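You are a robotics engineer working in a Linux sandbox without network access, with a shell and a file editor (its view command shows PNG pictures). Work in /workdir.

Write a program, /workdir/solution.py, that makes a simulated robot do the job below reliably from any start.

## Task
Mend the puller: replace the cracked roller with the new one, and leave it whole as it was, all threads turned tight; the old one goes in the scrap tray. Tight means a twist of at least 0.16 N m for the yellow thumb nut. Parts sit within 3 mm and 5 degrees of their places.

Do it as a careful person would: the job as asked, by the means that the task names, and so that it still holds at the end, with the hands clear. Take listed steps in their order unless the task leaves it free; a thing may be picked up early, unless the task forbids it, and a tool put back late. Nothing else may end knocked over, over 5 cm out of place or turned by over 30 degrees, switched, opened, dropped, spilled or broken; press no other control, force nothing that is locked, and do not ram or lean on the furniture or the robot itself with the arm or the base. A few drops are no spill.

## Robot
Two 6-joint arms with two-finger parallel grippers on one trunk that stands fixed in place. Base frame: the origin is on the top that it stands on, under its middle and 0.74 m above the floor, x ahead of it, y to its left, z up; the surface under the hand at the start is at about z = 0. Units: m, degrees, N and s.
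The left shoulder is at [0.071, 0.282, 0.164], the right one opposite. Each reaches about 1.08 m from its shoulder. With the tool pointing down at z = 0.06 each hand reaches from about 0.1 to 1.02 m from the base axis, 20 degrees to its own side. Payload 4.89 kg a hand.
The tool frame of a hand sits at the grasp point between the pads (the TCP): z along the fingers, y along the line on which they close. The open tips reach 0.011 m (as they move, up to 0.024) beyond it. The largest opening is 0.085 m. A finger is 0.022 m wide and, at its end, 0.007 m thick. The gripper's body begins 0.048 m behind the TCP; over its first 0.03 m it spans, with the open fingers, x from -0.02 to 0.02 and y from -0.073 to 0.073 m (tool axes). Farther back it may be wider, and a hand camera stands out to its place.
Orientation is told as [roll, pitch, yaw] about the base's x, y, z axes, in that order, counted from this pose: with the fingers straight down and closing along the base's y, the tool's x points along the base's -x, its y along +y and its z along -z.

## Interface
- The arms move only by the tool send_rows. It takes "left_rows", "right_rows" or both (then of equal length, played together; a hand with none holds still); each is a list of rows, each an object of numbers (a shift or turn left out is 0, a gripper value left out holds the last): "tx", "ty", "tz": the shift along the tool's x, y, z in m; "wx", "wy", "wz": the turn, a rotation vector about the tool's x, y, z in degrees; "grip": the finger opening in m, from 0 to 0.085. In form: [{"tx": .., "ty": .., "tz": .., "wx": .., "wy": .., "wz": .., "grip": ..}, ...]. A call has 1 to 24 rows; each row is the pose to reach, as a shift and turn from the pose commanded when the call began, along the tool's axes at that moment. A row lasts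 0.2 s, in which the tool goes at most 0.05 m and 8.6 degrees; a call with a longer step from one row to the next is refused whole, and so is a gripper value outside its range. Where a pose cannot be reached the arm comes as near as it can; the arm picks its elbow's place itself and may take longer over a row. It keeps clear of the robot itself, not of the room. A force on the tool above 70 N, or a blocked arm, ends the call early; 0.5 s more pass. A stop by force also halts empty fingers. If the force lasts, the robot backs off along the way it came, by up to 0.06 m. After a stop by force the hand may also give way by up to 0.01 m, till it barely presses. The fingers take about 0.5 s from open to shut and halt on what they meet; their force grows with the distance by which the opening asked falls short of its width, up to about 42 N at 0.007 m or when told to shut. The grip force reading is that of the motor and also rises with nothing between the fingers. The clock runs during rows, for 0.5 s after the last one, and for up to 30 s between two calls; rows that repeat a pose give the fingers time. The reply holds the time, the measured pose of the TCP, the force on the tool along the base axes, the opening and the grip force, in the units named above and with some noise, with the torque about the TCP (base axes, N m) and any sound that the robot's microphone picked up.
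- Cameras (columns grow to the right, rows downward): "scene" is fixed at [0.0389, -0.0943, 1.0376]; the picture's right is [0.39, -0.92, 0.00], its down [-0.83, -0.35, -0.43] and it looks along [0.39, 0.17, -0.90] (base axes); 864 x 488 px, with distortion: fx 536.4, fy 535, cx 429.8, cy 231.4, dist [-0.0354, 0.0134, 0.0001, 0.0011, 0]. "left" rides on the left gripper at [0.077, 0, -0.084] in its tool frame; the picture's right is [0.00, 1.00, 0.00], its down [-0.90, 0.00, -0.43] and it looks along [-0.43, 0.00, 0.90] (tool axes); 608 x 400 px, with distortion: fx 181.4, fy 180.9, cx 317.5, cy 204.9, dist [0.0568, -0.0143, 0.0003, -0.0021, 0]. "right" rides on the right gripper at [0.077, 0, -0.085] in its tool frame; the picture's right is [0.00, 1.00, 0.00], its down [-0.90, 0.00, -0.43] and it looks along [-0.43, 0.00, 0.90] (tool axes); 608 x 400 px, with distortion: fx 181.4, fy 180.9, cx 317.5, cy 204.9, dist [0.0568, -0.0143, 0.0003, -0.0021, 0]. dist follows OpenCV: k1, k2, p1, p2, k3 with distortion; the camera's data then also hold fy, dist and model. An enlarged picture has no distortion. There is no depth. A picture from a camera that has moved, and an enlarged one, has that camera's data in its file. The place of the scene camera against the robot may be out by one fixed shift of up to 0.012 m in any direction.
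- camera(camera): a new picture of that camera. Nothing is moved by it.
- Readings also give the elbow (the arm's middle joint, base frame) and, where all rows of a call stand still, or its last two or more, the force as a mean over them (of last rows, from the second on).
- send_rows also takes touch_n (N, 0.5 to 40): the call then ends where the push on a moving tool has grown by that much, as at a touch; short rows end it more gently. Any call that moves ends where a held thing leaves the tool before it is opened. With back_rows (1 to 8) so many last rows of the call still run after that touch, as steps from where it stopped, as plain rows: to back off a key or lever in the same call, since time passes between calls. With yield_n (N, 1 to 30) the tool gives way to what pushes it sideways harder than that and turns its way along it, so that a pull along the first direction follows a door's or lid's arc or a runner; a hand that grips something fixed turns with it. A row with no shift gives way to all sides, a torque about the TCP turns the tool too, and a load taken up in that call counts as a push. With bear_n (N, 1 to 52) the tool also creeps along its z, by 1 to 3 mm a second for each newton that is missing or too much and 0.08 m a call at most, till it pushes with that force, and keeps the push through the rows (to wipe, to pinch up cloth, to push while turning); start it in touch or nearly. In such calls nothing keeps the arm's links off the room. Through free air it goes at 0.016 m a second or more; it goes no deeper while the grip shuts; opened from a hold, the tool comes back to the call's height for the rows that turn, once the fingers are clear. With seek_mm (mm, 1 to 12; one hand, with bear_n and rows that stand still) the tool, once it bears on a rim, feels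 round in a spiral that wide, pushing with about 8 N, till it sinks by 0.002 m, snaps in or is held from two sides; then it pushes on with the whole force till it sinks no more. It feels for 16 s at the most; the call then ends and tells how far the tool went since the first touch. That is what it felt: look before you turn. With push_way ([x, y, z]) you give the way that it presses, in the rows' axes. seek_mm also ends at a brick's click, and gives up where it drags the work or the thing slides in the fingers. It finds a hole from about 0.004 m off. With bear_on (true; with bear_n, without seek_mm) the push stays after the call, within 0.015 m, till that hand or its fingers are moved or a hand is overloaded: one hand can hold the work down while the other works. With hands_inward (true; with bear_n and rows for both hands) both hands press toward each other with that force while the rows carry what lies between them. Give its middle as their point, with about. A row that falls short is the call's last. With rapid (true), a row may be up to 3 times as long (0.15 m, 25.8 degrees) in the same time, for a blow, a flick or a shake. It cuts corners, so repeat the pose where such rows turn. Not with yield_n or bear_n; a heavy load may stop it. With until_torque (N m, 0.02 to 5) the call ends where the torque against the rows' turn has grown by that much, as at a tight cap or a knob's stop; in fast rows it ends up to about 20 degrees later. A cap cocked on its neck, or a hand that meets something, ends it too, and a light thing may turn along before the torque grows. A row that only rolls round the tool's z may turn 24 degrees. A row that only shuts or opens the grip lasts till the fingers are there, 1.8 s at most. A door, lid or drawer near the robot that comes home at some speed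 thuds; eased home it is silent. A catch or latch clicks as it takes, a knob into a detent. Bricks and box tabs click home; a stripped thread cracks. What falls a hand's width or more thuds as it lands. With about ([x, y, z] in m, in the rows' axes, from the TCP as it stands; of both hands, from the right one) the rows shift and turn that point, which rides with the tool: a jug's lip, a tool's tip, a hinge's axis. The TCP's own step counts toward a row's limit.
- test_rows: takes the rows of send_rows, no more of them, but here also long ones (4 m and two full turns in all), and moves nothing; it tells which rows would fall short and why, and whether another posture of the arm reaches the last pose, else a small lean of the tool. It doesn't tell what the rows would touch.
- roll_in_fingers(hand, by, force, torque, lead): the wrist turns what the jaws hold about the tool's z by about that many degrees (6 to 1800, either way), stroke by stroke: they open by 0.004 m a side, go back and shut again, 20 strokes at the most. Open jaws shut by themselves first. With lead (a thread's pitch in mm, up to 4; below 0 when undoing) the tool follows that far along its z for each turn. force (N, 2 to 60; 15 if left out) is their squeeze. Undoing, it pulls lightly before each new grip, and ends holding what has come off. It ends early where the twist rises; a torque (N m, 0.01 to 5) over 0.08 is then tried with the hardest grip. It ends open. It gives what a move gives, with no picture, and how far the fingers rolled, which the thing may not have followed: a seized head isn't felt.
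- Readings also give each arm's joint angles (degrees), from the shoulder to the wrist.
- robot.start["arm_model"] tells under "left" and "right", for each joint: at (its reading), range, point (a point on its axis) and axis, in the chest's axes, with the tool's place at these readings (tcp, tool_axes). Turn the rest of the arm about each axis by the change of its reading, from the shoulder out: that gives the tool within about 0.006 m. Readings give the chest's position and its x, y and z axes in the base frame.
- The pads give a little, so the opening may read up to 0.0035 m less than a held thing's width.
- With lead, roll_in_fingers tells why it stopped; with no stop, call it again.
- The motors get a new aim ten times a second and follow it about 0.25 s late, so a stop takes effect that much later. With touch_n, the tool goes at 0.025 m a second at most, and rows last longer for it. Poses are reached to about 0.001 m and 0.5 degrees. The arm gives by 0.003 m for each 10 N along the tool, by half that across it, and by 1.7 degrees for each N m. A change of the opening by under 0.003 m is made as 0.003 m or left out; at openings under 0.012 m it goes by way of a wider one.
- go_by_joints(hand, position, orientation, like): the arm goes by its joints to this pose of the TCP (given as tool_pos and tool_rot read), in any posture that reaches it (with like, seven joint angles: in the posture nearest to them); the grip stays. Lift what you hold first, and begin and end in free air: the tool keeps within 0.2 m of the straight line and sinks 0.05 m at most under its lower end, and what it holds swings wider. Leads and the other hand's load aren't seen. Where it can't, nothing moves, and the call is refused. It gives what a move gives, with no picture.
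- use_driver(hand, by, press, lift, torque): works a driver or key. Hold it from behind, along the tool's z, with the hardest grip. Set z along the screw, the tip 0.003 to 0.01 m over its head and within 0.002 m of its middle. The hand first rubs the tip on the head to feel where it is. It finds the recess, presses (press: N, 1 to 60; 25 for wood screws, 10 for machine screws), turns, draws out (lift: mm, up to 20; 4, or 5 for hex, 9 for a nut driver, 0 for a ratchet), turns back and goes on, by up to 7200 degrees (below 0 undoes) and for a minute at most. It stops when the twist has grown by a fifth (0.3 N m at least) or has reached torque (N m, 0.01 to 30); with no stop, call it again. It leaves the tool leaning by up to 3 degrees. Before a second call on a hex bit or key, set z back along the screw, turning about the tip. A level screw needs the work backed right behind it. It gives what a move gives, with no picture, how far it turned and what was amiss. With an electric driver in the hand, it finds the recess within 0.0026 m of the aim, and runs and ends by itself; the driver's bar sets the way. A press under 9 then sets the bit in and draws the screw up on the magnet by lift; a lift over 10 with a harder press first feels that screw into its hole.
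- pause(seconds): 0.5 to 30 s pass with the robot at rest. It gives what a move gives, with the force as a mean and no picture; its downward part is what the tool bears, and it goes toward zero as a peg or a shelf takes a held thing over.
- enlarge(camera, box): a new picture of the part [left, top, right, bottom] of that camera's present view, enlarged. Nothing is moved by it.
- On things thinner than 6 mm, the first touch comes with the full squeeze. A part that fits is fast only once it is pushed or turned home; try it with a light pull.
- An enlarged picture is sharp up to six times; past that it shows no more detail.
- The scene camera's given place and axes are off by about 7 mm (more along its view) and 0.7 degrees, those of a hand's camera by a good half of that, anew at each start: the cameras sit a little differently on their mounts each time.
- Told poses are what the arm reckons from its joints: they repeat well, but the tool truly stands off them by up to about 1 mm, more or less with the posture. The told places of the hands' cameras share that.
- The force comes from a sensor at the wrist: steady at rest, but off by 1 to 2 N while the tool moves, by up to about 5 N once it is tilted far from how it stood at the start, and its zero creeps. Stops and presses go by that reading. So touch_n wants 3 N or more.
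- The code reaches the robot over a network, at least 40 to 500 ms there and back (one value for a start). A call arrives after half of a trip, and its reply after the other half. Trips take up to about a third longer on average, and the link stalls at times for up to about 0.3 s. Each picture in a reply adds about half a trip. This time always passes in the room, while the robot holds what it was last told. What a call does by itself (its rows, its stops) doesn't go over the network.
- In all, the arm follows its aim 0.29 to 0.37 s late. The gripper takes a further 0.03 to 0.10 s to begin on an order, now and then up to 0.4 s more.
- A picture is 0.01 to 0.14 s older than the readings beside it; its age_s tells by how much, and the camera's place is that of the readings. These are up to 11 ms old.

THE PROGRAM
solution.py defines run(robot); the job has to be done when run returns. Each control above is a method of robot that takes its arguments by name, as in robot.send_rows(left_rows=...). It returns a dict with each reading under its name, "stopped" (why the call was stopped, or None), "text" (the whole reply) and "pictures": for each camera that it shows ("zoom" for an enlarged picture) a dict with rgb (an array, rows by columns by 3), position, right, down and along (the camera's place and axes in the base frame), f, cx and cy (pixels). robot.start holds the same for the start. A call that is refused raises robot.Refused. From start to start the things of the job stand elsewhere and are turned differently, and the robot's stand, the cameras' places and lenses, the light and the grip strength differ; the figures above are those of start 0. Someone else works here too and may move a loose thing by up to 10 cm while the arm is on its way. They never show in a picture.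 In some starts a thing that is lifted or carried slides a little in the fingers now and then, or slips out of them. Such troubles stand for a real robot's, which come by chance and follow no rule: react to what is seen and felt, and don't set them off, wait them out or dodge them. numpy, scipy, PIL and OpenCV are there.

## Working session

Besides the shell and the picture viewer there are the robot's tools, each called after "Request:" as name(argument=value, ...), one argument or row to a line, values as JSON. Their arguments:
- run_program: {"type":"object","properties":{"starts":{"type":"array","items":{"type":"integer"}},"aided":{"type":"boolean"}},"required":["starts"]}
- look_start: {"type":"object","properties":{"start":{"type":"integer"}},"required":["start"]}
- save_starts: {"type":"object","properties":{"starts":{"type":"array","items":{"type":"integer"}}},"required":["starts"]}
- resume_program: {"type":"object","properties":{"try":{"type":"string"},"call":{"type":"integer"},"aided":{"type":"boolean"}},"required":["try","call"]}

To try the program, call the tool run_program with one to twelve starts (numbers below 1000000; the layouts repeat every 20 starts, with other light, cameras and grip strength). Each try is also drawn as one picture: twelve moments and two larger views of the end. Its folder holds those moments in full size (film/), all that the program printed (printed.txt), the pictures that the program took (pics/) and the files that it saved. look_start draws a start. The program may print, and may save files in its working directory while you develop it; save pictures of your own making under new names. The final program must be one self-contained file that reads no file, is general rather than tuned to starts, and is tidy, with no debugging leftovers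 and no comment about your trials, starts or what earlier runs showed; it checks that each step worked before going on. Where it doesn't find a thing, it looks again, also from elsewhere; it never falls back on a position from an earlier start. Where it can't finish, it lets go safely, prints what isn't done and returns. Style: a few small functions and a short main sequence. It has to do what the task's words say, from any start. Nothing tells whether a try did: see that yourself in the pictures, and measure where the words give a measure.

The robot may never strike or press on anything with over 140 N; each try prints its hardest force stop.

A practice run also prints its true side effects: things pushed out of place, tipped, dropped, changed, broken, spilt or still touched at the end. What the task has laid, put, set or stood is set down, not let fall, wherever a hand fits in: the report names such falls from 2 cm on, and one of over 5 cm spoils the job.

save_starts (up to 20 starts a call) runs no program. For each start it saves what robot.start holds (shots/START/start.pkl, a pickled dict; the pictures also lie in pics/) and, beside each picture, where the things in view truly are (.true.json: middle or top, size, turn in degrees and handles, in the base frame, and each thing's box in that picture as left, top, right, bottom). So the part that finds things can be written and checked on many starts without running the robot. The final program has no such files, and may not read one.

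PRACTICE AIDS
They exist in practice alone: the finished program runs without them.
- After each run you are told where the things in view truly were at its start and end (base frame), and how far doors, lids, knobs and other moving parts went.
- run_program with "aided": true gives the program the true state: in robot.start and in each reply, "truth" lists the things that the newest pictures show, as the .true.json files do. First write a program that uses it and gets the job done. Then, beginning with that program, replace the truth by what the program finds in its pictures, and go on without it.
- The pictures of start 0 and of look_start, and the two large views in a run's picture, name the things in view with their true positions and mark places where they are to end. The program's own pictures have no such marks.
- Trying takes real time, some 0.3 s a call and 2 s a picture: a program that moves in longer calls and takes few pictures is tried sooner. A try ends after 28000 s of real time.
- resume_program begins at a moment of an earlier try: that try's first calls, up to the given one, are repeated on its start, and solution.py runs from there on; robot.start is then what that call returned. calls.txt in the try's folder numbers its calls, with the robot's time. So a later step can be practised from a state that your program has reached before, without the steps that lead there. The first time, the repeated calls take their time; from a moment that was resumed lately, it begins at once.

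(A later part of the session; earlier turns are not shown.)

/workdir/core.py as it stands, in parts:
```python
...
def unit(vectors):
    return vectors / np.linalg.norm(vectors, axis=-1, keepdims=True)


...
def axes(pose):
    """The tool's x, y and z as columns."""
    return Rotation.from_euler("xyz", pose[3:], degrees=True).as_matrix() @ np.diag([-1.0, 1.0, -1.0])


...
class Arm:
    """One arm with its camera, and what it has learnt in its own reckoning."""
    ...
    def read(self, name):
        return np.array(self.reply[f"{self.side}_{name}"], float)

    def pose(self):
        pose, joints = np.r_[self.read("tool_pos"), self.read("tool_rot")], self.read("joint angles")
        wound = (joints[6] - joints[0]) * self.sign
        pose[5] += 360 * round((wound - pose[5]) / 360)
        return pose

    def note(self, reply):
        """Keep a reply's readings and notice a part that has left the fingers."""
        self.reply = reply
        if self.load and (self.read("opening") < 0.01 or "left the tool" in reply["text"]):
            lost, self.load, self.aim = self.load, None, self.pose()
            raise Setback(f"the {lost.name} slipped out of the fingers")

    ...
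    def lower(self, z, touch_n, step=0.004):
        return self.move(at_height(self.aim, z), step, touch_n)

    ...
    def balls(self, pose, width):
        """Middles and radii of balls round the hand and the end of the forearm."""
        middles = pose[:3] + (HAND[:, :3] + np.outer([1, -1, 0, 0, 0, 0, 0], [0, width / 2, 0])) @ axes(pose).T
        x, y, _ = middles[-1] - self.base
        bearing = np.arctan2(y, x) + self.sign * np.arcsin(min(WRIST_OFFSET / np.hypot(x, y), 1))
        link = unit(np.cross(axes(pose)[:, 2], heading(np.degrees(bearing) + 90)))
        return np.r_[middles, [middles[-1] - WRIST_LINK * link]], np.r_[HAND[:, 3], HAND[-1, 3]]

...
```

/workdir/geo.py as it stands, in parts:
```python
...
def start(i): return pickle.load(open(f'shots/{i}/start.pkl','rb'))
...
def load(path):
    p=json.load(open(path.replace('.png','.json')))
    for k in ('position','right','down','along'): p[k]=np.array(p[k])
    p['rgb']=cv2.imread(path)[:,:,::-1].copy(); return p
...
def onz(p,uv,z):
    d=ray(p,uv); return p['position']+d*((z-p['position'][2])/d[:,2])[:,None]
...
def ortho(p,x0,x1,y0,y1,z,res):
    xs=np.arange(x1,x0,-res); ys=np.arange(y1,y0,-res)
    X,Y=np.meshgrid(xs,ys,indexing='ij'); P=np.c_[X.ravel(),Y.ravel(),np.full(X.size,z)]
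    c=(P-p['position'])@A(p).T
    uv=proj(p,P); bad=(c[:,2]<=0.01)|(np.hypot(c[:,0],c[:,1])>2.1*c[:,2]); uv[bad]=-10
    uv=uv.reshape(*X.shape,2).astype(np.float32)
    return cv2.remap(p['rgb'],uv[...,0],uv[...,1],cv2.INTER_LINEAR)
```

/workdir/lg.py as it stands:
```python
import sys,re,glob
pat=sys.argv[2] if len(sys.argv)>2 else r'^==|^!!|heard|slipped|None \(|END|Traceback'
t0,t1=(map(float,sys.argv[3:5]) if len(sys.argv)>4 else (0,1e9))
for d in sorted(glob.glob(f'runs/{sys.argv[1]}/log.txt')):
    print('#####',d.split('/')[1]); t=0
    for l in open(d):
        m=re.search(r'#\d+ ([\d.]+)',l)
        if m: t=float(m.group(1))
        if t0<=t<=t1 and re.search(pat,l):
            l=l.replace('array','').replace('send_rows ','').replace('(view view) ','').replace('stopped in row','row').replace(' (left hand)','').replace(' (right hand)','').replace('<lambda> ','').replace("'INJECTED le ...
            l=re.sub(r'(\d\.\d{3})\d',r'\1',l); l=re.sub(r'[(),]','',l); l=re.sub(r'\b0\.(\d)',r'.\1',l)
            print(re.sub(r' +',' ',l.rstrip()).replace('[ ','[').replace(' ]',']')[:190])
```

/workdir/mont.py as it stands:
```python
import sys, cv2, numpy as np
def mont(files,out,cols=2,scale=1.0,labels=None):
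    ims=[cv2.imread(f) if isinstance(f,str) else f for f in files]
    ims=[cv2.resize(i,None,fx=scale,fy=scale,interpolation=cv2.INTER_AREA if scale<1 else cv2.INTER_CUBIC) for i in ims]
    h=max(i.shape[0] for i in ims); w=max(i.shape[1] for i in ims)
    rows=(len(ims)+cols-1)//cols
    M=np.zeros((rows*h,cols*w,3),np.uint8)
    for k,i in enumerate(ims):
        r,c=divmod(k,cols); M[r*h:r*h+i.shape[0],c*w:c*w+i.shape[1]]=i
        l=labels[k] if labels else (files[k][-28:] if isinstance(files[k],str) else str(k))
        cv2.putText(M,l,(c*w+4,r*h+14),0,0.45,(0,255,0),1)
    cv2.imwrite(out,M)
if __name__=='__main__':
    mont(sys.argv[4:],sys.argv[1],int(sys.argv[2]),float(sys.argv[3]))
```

View /workdir/v/a.png

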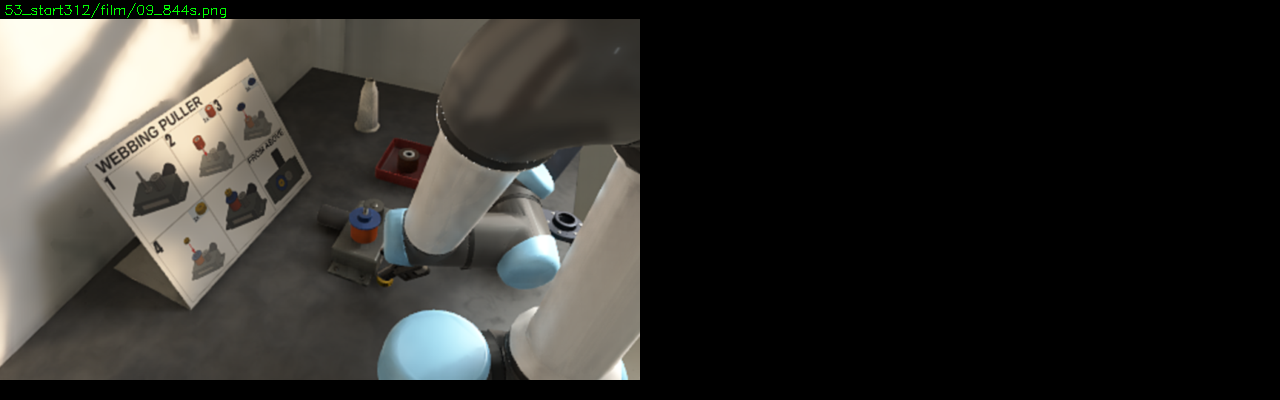

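```bash
cd /workdir && sed -n 620,626p runs/053_start312/calls.txt; cp core.py solution.py && cat >> solution.py <<'E'

def run(robot):
    np.set_printoptions(precision=3,suppress=True,linewidth=200)
    arm=Arm(robot,'left')
    arm.note(robot.pause(seconds=0.5)); print(arm.pose(),arm.read('joint angles'),arm.read('force'),arm.read('torque'))
    f0,t0=arm.read('force'),arm.read('torque')
    print(arm.balls(arm.aim,0.03)[0])
    arm.lower(0.03,15); arm.note(robot.pause(seconds=0.5))
    f,t=arm.read('force')-f0,arm.read('torque')-t0
    print(arm.pose(),arm.read('joint angles'),f,t,'line through',np.cross(f,t)/(f@f),'tool',np.cross(f,t)/(f@f)@axes(arm.aim), unit(f)@axes(arm.aim))
    robot.camera(camera='scene'); robot.camera(camera='right')
E
```

```text
620 733.6 s test_rows
621 733.6 s test_rows
622 736.5 s send_rows
623 740.0 s send_rows
624 742.0 s send_rows
625 743.6 s send_rows
626 743.9 s test_rows
```

Request:
resume_program(
  try="runs/053_start312",
  call=624,
)

```text
start 312: the program ran to its end; ended at 751 s after 6 calls; force stops 0; side effects: wp nut is still touched; wp flange is still touched; picture: runs/054_start312/film.png
truly, at the start (base frame, m): new roller middle [0.356, 0.154, 0.02], turned 98.0 degrees; guide flange middle [0.25, 0.124, 0.098], turned -90.0 degrees; yellow thumb nut middle [0.25, 0.124, 0.114], turned -90.0 degrees; cracked roller middle [0.25, 0.124, 0.07], turned -90.0 degrees; scrap tray top [0.25, -0.17, 0.004], turned 90.0 degrees; leaflet middle [0.55, 0.163, 0.133], turned -94.0 degrees; thread cone middle [0.403, -0.3, 0.068], turned 3.0 degrees
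truly, at the end (base frame, m): new roller middle [0.25, 0.124, 0.07], turned 32.0 degrees; guide flange middle [0.25, 0.124, 0.099], turned -90.0 degrees; cracked roller middle [0.252, -0.168, 0.024], turned -45.0 degrees; scrap tray top [0.25, -0.17, 0.004], turned 90.0 degrees; scrap tray middle [0.25, -0.17, 0.015], turned -90.0 degrees; thread cone middle [0.403, -0.3, 0.068], turned 3.0 degrees; leaflet middle [0.55, 0.163, 0.133], turned -94.0 degrees
[ 0.142  0.134  0.18   1.2   75.1   46.3  ] [ -3.2 -14.    0.  141.8  57.4  49.9  13.2] [ 0.2 -1.9 -4.7] [-0.47  0.63 -0.37]
[[0.111 0.152 0.178]
 [0.16  0.103 0.177]
 [0.134 0.211 0.193]
 [0.219 0.126 0.193]
 [0.186 0.178 0.279]
 [0.224 0.216 0.211]
 [0.308 0.299 0.242]
 [0.271 0.301 0.335]]
[ 0.142  0.135  0.091  0.6   74.9   45.5  ] [ -3.1   1.6   0.  148.6  80.1  50.1  13.2] [-0.7 -0.2  2.3] [ 0.01 -0.19 -0.01] line through [0.075 0.003 0.023] tool [ 0.008 -0.052 -0.059] [0.99  0.144 0.006]
```

Request:
resume_program(
  try="runs/053_start312",
  call=668,
)

```text
start 312: the program ran to its end; ended at 792 s after 6 calls; force stops 1, the hardest at 314 N; side effects: wp flange is still touched; picture: runs/055_start312/film.png
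truly, at the start (base frame, m): new roller middle [0.356, 0.154, 0.02], turned 98.0 degrees; guide flange middle [0.25, 0.124, 0.098], turned -90.0 degrees; yellow thumb nut middle [0.25, 0.124, 0.114], turned -90.0 degrees; cracked roller middle [0.25, 0.124, 0.07], turned -90.0 degrees; scrap tray top [0.25, -0.17, 0.004], turned 90.0 degrees; leaflet middle [0.55, 0.163, 0.133], turned -94.0 degrees; thread cone middle [0.403, -0.3, 0.068], turned 3.0 degrees
truly, at the end (base frame, m): new roller middle [0.25, 0.124, 0.07], turned 30.0 degrees; guide flange middle [0.25, 0.123, 0.098], turned -97.0 degrees; yellow thumb nut middle [0.187, 0.172, 0.008], turned -142.0 degrees; cracked roller middle [0.252, -0.168, 0.024], turned -45.0 degrees; scrap tray top [0.25, -0.17, 0.004], turned 90.0 degrees; leaflet middle [0.55, 0.163, 0.133], turned -94.0 degrees; scrap tray middle [0.25, -0.17, 0.015], turned -90.0 degrees; thread cone middle [0.403, -0.3, 0.068], turned 3.0 degrees
[   0.193    0.176    0.18     0.2    -40.    -135.5  ] [  -0.1  -30.9    0.   137.5   75.9   63.1 -143. ] [-0.2 -0.7 -1.6] [-0.06  0.18 -0.14]
[[0.213 0.147 0.172]
 [0.164 0.197 0.172]
 [0.258 0.157 0.218]
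 [0.174 0.242 0.218]
 [0.276 0.258 0.193]
 [0.248 0.231 0.272]
 [0.304 0.286 0.365]
 [0.216 0.295 0.413]]
[   0.194    0.177    0.074    0.9    -40.1   -135.6  ] [  -0.7  -19.8    0.   150.1   99.5   62.9 -143.6] [-0.8  0.7  1.2] [-0.08 -0.09  0.01] line through [ 0.045 -0.034  0.05 ] tool [-0.026  0.057 -0.042] [-0.521 -0.652 -0.551]
```

```bash
cd /workdir && python lg.py 053_start302 'fit|choose|#|!!' 640 1120 | grep -v 'fasten\|^ tq' | cut -c1-150
```

```text
##### 053_start302
== #542 722.3 pick left nut
 fit 57 nut 2 guess [.180 .023 .008] -> [.181 .023 .008] [.02 0. 1.] .53 [.181 .023 .008] 137.0 0 3.2
 choose left nut [.181 .023 .008] <84> cost -> [.181 .023 .027 0. 0. -45.]
 fit 58 nut 1 guess [.181 .023 .008] -> [.180 .023 .008] [.02 0. 1.] .59 [.181 .023 .008] 137.0 0 .0
== #571 754.2 thread_on left
 choose left nut [.300 .024 .122] [.300 .024 .141 0. -.617 -90.] [.300 .023 .141 0. -.617 90.] -> [.300 .024 .141 0. -.617 -90.]
 #575 759.4 left [.299 .024 .18] [.0 -.6 -89.9] op .080 INJECTED drop ['heard: thud thud']
!! thread_on the nut slipped out of the fingers
== #575 759.4 pick left nut
 fit 60 nut 2 guess [.181 .023 .008] -> [.190 .015 .007] [0. .01 -1.] .44 [.18 .023 .161] 137.0 0 6.3
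 choose left nut [.190 .015 .007] <126> cost -> [.184 .019 .026 0. -40. -30.]
 fit 61 nut 1 guess [.190 .015 .007] -> [.191 .014 .007] [0. .01 -1.] .42 [.18 .023 .161] 137.0 0 .0
== #606 791.9 lay left [.200 .104 0.]
 choose left nut [.200 .104 0.] <42> -> [.210 .121 .019 0. 63. 60.]
 #615 808.3 left [.21 .121 .020] [-.2 63.2 60.0] op .029 row 16: TOUCH []
== #616 809.5 pick left nut
 fit 63 nut 2 guess [.199 .103 .017] -> [.190 .103 .014] [.55 .82 .15] .24 [.192 .105 .015] 148.0 90 3.5
 choose left nut [.190 .103 .014] <24> cost -> [.190 .103 .031 0. 0. -123.796]
 fit 64 nut 1 guess [.190 .103 .014] -> None [.192 .105 .015] 148.0 90 .1
!! pick the nut is no longer where it was
== #643 838.3 pick left nut
 fit 66 nut 2 guess [.190 .103 .014] -> [.190 .103 .014] [.56 .82 .15] .25 [.192 .105 .015] 148.0 90 4.2
 choose left nut [.190 .103 .014] <24> cost -> [.192 .106 .032 0. -20. -124.343]
 fit 67 nut 1 guess [.190 .103 .014] -> None [.192 .105 .015] 148.0 90 .0
!! pick the nut is no longer where it was
== #669 867.9 pick left nut
 fit 69 nut 2 guess [.190 .103 .014] -> [.190 .103 .014] [.55 .82 .15] .26 [.192 .105 .015] 148.0 90 3.5
 choose left nut [.190 .103 .014] <24> cost -> [.188 .101 .032 0. 15. -124.086]
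 fit 70 nut 1 guess [.190 .103 .014] -> None [.192 .105 .015] 148.0 90 .0
!! pick the nut is no longer where it was
== #695 897.0 pick left nut
 fit 72 nut 2 guess [.190 .103 .014] -> [.190 .103 .016] [.55 .82 .15] .24 [.192 .105 .015] 148.0 90 3.6
 choose left nut [.190 .103 .016] <24> cost -> [.187 .098 .035 0. 30. -123.794]
 fit 73 nut 1 guess [.190 .103 .016] -> None [.192 .105 .015] 148.0 90 .0
!! pick the nut is no longer where it was
== #722 926.9 pick left nut
 fit 75 nut 2 guess [.190 .103 .016] -> [.190 .103 .015] [.56 .81 .15] .25 [.192 .105 .015] 148.0 90 4.0
 choose left nut [.190 .103 .015] <24> cost -> [.194 .11 .034 0. -40. -124.664]
 fit 76 nut 1 guess [.190 .103 .015] -> [.19 .102 .015] [.56 .81 .15] .25 [.192 .105 .015] 148.0 90 .0
== #755 965.1 lay left [.180 .024 0.]
 choose left nut [.180 .024 0.] <42> -> [.171 .008 .018 0. 41.538 -120.]
 #763 978.1 left [.171 .008 .024] [.1 41.7 -120.0] op .029 row 15: TOUCH []
== #764 979.3 pick left nut
 fit 78 nut 2 guess [.180 .023 .014] -> [.184 .024 .007] [-0. .01 -1.] .44 [.184 .024 .008] 125.0 180 3.9
 choose left nut [.184 .024 .007] <126> cost -> [.179 .029 .026 0. -40. -45.]
 fit 79 nut 1 guess [.184 .024 .007] -> [.184 .023 .007] [-0. .01 -1.] .43 [.184 .024 .008] 125.0 180 .0
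== #799 1014.8 lay left [.200 .124 0.]
 choose left nut [.200 .124 0.] <42> -> [.210 .141 .019 0. 63. 60.]
 #808 1023.4 left [.199 .100 .18] [.0 5.6 21.3] op .080 INJECTED drop ['heard: thud']
!! lay the nut slipped out of the fingers
== #808 1023.4 pick left nut
 fit 81 nut 2 guess [.184 .024 .007] -> None [-.004 .082 .008] 31.0 0 3.2
 fit 82 nut 2 guess [-.002 .084 .012] -> [-.003 .082 .007] [.01 -0. 1.] .56 [-.004 .082 .008] 31.0 0 3.2
 choose left nut [-.003 .082 .007] <84> cost -> [-.003 .082 .026 0. 0. -60.]
 fit 83 nut 1 guess [-.003 .082 .007] -> [-.003 .081 .007] [.01 -0. 1.] .54 [-.004 .082 .008] 31.0 0 .0
== #846 1063.8 thread_on left
 choose left nut [.300 .024 .122] [.300 .024 .141 0. -.376 -90.] [.300 .024 .141 0. -.376 90.] -> [.300 .024 .141 0. -.376 -90.]
 fit 84 nut 1 guess [.300 .024 .161] -> [.300 .024 .162] [-.01 .02 1.] .5 [.3 .024 .162] 1.0 1 .3
 choose left nut [.300 .024 .122] [.300 .023 .139 0. .987 -90.] [.300 .024 .139 0. .987 90.] -> [.300 .023 .139 0. .987 -90.]
 #861 1077.7 left [.300 .023 .145] [.2 .9 -89.9] op .03 row 4: TOUCH []
 #864 1081.2 left [.299 .024 .146] [-.1 1.5 -89.9] op .03 row 4: TOUCH []
 #867 1084.7 left [.300 .022 .145] [.2 1.0 -89.9] op .03 row 5: TOUCH []
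 #870 1088.2 left [.300 .024 .145] [.1 .9 -90.4] op .03 row 4: TOUCH []
 #873 1091.6 left [.298 .023 .146] [-.3 1.0 -89.9] op .03 row 4: TOUCH []
 #876 1095.1 left [.300 .023 .145] [.1 .9 -89.9] op .03 row 4: TOUCH []
 #879 1098.6 left [.300 .024 .145] [.2 .8 -89.9] op .03 row 4: TOUCH []
 #882 1102.5 left [.300 .023 .139] [-.3 1.1 -89.9] op .03 row 7: TOUCH []
```

```bash
cd /workdir && python lg.py 053_start314 'fit|choose|#|!!|wring|off_seat' 560 1800 | grep -v 'fasten\|fit_fl\|^ tq\|roll_in\|0.00000\|.098\] ->' | cut -c1-150; grep -h "off_seat left guide" runs/053_start314/log.txt | sed 's/.*->//' | tr '\n' ' '
```

```text
##### 053_start314
== #391 570.3 thread_on left
 choose left new [.200 .024 .07] [.200 .024 .088 0. -.041 -90.] [.200 .024 .088 0. -.041 90.] -> [.200 .024 .088 0. -.041 -90.]
 fit 36 new 1 guess [.200 .024 .162] -> [.198 .025 .161] [0. 0. 1.] .64 [.198 .025 .161] 89.0 0 .1
 choose left new [.200 .024 .07] [.200 .023 .088 0. .146 -90.] [.200 .024 .088 0. .146 90.] -> [.200 .023 .088 0. .146 -90.]
 #411 593.0 left [.200 .024 .122] [.6 .3 -121.7] op .05 row 3: TOUCH []
 #415 599.5 left [.200 .023 .122] [.2 .2 -114.0] op .05 row 3: TOUCH []
 #419 606.0 left [.200 .024 .122] [.3 -.1 -105.8] op .05 row 3: TOUCH []
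 #423 612.6 left [.200 .023 .121] [.4 .1 -98.1] op .05 row 3: TOUCH []
 fit 37 new 1 guess [.200 .024 .07] -> [.200 .024 .07] [0. 0. 1.] .57 [.2 .024 .07] 85.0 0 .0
 off_seat left new -> [-0. .000 -0.]
== #431 626.8 pick left flange
 fit 39 flange 2 guess [.319 -.096 .007] -> [.319 -.096 .007] [-.01 -0. 1.] .35 [.319 -.096 .008] -75.0 0 3.6
 choose left flange [.319 -.096 .007] <84> cost -> [.320 -.099 .030 0. 15. -75.]
 fit 40 flange 1 guess [.319 -.096 .007] -> [.318 -.096 .007] [-.01 -0. 1.] .5 [.319 -.096 .008] -75.0 0 .0
 #459 660.7 left [.318 -.098 .028] [-.5 15.0 -74.8] op .043 row 11: TOUCH []
== #460 662.5 thread_on left
 choose left flange [.200 .024 .098] [.200 .021 .121 0. 15.123 -90.] [.200 .026 .121 0. 15.123 90.] -> [.200 .021 .121 0. 15.123 -90.]
 #463 666.0 left [.317 -.098 .18] [-.7 15.0 -74.9] op .080 INJECTED drop ['heard: thud']
!! thread_on the flange slipped out of the fingers
== #463 666.0 pick left flange
 fit 42 flange 2 guess [.319 -.096 .007] -> [.315 -.095 .006] [-.01 0. 1.] .42 [.315 -.095 .008] -78.0 0 3.5
 choose left flange [.315 -.095 .006] <84> cost -> [.316 -.098 .03 0. 15. -75.]
 fit 43 flange 1 guess [.315 -.095 .006] -> [.315 -.095 .006] [-.01 0. 1.] .52 [.315 -.095 .008] -78.0 0 .0
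== #491 700.6 thread_on left
 choose left flange [.200 .024 .098] [.200 .021 .121 0. 15.248 -90.] [.200 .027 .121 0. 15.248 90.] -> [.200 .021 .121 0. 15.248 -90.]
 #495 705.7 left [.223 -.002 .178] [.3 15.0 -86.9] op .080 INJECTED drop []
!! thread_on the flange slipped out of the fingers
== #495 705.7 pick left flange
 fit 45 flange 2 guess [.315 -.095 .006] -> None [.257 -.16 .008] 45.0 180 3.9
 fit 46 flange 2 guess [.256 -.162 .006] -> [.257 -.159 .006] [.04 0. -1.] .41 [.257 -.16 .008] 45.0 180 6.1
 choose left flange [.257 -.159 .006] <126> cost -> [.264 -.155 .025 0. -40. -150.]
 fit 47 flange 1 guess [.257 -.159 .006] -> [.255 -.160 .006] [.04 0. -1.] .29 [.257 -.16 .008] 45.0 180 .0
== #538 757.0 lay left [.320 .144 0.]
 choose left flange [.320 .144 0.] <42> -> [.320 .164 .028 0. 75. 90.]
 #551 779.8 left [.321 .165 .030] [-1.1 72.7 88.9] op .056 row 16: TOUCH []
== #552 781.6 pick left flange
 fit 49 flange 2 guess [.321 .144 .030] -> None [.322 .164 .008] 75.0 0 7.0
 fit 50 flange 2 guess [.322 .162 .006] -> [.322 .165 .007] [-.02 -.01 1.] .39 [.322 .164 .008] 75.0 0 5.0
 choose left flange [.322 .165 .007] <84> cost -> [.322 .165 .028 0. 0. -30.]
 fit 51 flange 1 guess [.322 .165 .007] -> None [.344 .08 .008] 73.0 0 .0
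!! pick the flange is no longer where it was
== #589 824.2 pick left flange
 fit 53 flange 2 guess [.322 .165 .007] -> None [.344 .08 .008] 73.0 0 4.1
 fit 54 flange 2 guess [.34 .078 .006] -> [.344 .080 .007] [-.01 -.01 1.] .42 [.344 .08 .008] 73.0 0 3.9
 choose left flange [.344 .080 .007] <84> cost -> [.341 .079 .030 0. 15. -150.]
 fit 55 flange 1 guess [.344 .080 .007] -> [.344 .079 .007] [-.01 -.01 1.] .48 [.344 .08 .008] 73.0 0 .0
== #628 872.0 thread_on left
 choose left flange [.200 .024 .098] [.200 .021 .121 0. 14.076 -90.] [.200 .026 .121 0. 14.076 90.] -> [.200 .021 .121 0. 14.076 -90.]
 #631 875.3 left [.344 .081 .179] [1.0 13.9 -149.4] op .080 INJECTED drop ['heard: thud']
!! thread_on the flange slipped out of the fingers
== #631 875.3 pick left flange
 fit 57 flange 2 guess [.344 .080 .007] -> [.347 .077 .007] [.03 -.01 1.] .35 [.347 .077 .008] 64.0 0 4.6
 choose left flange [.347 .077 .007] <84> cost -> [.347 .077 .029 0. 0. -150.]
 fit 58 flange 1 guess [.347 .077 .007] -> [.346 .076 .007] [.03 -.01 1.] .46 [.347 .077 .008] 64.0 0 .0
== #661 913.5 thread_on left
 choose left flange [.200 .024 .098] [.200 .023 .119 0. .944 -90.] [.200 .024 .119 0. .944 90.] -> [.200 .023 .119 0. .944 -90.]
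 fit 59 flange 1 guess [.200 .024 .158] -> [.200 .025 .16] [-.02 -.02 1.] .37 [.2 .025 .159] 124.0 1 .1
 choose left flange [.200 .024 .098] [.200 .022 .118 0. -.231 -90.] [.200 .025 .118 0. -.231 90.] -> [.200 .022 .118 0. -.231 -90.]
 #684 938.9 left [.201 .022 .119] [-.1 -.4 -90.1] op .024 row 15: TOUCH []
 off_seat left flange -> [.000 -.000 -0.]
== #688 941.3 centre_flange left
 off_seat left flange -> [.000 -.000 -0.]
 off_seat left flange -> [-.000 -.000 -0.]
 off_seat left flange -> [-.000 -.000 0.]
 off_seat left flange -> [-.000 .000 0.]
 off_seat left flange -> [-.000 .000 0.]
 off_seat left flange -> [-.000 .000 0.]
 off_seat left flange -> [-.000 .000 0.]
 off_seat left flange -> [-.000 -0. 0.]
 off_seat left flange -> [-.000 .000 0.]
== #746 1001.6 pick left nut
 fit 71 nut 2 guess [.200 .183 .014] -> [.195 .190 .013] [-.72 -.69 -0.] .24 [.195 .189 .015] 134.0 90 3.9
 choose left nut [.195 .190 .013] <24> cost -> [.195 .190 .029 0. 0. 44.014]
 fit 72 nut 1 guess [.195 .190 .013] -> [.196 .189 .013] [-.72 -.69 -0.] .5 [.195 .189 .015] 134.0 90 .0
== #777 1036.6 lay left [.320 -.096 0.]
 choose left nut [.320 -.096 0.] <42> -> [.320 -.110 .021 0. 63. -90.]
 #784 1052.8 left [.320 -.109 .020] [-.1 63.0 -90.2] op .029 row 17: TOUCH []
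== #785 1054.0 pick left nut
 fit 74 nut 2 guess [.320 -.095 .013] -> [.320 -.104 .006] [-.01 .01 1.] .45 [.319 -.105 .008] .0 0 4.2
 choose left nut [.320 -.104 .006] <84> cost -> [.320 -.107 .027 0. 15. -90.]
 fit 75 nut 1 guess [.320 -.104 .006] -> [.319 -.105 .006] [-.01 .01 1.] .55 [.319 -.105 .008] .0 0 .0
== #815 1091.4 thread_on left
 choose left nut [.200 .024 .122] [.200 .020 .142 0. 15.740 -90.] [.200 .027 .142 0. 15.740 90.] -> [.200 .020 .142 0. 15.740 -90.]
 fit 76 nut 1 guess [.200 .024 .159] -> [.199 .024 .160] [-.01 -0. 1.] .41 [.199 .024 .161] .0 1 .1
 choose left nut [.200 .024 .122] [.200 .019 .141 0. 15.590 -90.] [.2 .028 .141 0. 15.590 90.] -> [.200 .019 .141 0. 15.590 -90.]
 #832 1108.1 left [.200 .019 .147] [-.1 15.9 -89.9] op .03 row 4: TOUCH []
 #835 1111.8 left [.200 .019 .147] [.2 15.2 -89.8] op .03 row 4: TOUCH []
 #838 1115.3 left [.200 .019 .147] [-.1 15.9 -89.9] op .03 row 4: TOUCH []
 #841 1119.0 left [.202 .019 .148] [.1 15.4 -90.3] op .03 row 4: TOUCH []
 #844 1122.7 left [.2 .019 .147] [.1 15.4 -89.7] op .03 row 5: TOUCH []
 #847 1126.7 left [.200 .019 .140] [-.1 15.9 -90.2] op .03 row 6: TOUCH []
 fit 77 nut 1 guess [.200 .024 .114] -> [.200 .024 .114] [-0. 0. 1.] .46 [.2 .024 .114] 6.0 0 .0
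 off_seat left nut -> [-.000 .000 0.]
 wring left -1 40 .28 -> .29
 wring left 1 5 inf -> .22
 wring left -1 7 .28 -> .14
== #875 1317.5 pick left nut
 fit 79 nut 2 guess [.200 .024 .121] -> [.200 .024 .113] [-.01 -0. 1.] .47 [.2 .024 .114] 8.0 0 3.6
 choose left nut [.200 .024 .113] <8> cost -> [.200 .024 .132 0. 0. -90.]
 fit 80 nut 1 guess [.200 .024 .113] -> [.200 .023 .113] [-.01 -0. 1.] .49 [.2 .024 .114] 8.0 0 .0
== #909 1536.3 lay left [.200 .184 0.]
 choose left nut [.200 .184 0.] <42> -> [.200 .184 .027 0. -.062 -60.]
 #916 1550.0 left [.199 .184 .027] [.3 -.1 -59.6] op .028 row 16: TOUCH []
== #917 1551.2 centre_flange left
 off_seat left flange -> [-.000 .000 0.]
 off_seat left flange -> [-.000 .000 -0.]
== #928 1562.5 pick left nut
 fit 84 nut 2 guess [.199 .184 .008] -> [.198 .185 .007] [.09 .01 1.] .46 [.199 .184 .008] -135.0 0 3.8
 choose left nut [.198 .185 .007] <84> cost -> [.198 .185 .026 0. 0. -60.]
 fit 85 nut 1 guess [.198 .185 .007] -> [.198 .184 .007] [.09 .01 1.] .49 [.199 .184 .008] -135.0 0 .0
== #957 1596.1 thread_on left
 choose left nut [.200 .024 .122] [.200 .024 .141 0. -1.885 -90.] [.200 .023 .141 0. -1.885 90.] -> [.200 .024 .141 0. -1.885 -90.]
 fit 86 nut 1 guess [.200 .024 .161] -> [.200 .023 .161] [.01 .06 1.] .46 [.2 .024 .162] -165.0 2 .1
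 choose left nut [.200 .024 .122] [.200 .024 .141 0. 1.061 -90.] [.200 .023 .141 0. 1.061 90.] -> [.200 .024 .141 0. 1.061 -90.]
 #970 1608.8 left [.200 .024 .141] [-.3 .9 -90.2] op .028 row 6: TOUCH []
 fit 87 nut 1 guess [.200 .024 .114] -> [.200 .024 .114] [-0. 0. 1.] .45 [.2 .024 .114] -163.0 0 .0
 off_seat left nut -> [.000 0. 0.]
 wring left -1 40 .28 -> .31
 wring left 1 5 inf -> .28
 wring left -1 7 .28 -> .32
 [ 0.0001 -0.0004 -0.    ]  [ 0.0004 -0.0006 -0.    ]  [-0.0005 -0.0005 -0.    ]  [-0.0007 -0.0008  0.    ]  [-0.0004  0.0005  0.    ]  [-0.0006  0.0008  0.    ]  [-0.0001  0.0007  0.    ]  [-0.0002  0.0006  0.    ]  [-0.0001 -0.      0.    ]  [-0.0001  0.0005  0.    ]  [-0.0001  0.0004  0.    ]  [-0.0003  0.0001 -0.    ] 
```

```bash
cd /workdir && python - <<'E'
import geo,numpy as np,cv2
from mont import mont
p=geo.load('start0/pics/000_scene.png')
print(geo.onz(p,[(260,72),(48,372),(785,250),(300,487)],0))
ims=[]
for i in (0,3,11,18):
    s=geo.start(i); P=[s['pictures'][c] for c in ('scene','left','right')]
    for q in P:
        for k in ('position','right','down','along'): q[k]=np.array(q[k])
    ims.append(geo.ortho(P[0],-0.4,1.0,-1.0,1.0,0,0.004)[:,:,::-1].copy())
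for im in ims:
    for x in np.arange(-0.25,1,0.25): cv2.line(im,(0,int((1-x)/0.004)),(8,int((1-x)/0.004)),(0,255,0))
    for y in np.arange(-0.75,1,0.25): cv2.line(im,(int((1-y)/0.004),0),(int((1-y)/0.004),8),(0,255,0))
mont(ims,'v/a.png',2)
E
grep -h "TOUCH" runs/0{48,53}_*/log.txt | grep -o "op 0\.0[0-9]*" | sort | uniq -c | awk '{printf "%s:%s ",$3,$1}'
```

```text
[[ 0.7335  0.6622  0.    ]
 [-0.0747  0.66    0.    ]
 [ 0.7443 -0.6169  0.    ]
 [-0.0577  0.1131  0.    ]]
0.0247:8 0.0248:18 0.0249:1 0.025:3 0.0259:1 0.026:1 0.0261:1 0.0288:7 0.0289:1 0.0291:1 0.0292:2 0.0295:3 0.0296:4 0.0299:19 0.03:24 0.0301:9 0.0432:3 0.0433:2 0.0435:1 0.0476:1 0.048:1 0.0484:83 0.0485:12 0.0488:4 0.0489:14 0.049:4 0.0491:7 0.0492:3 0.0493:2 0.0495:5 0.0496:17 0.0497:26 0.0499:7 0.05:37 0.0508:1 0.0512:2 0.056:1 0.068:1 0.0681:1 
```

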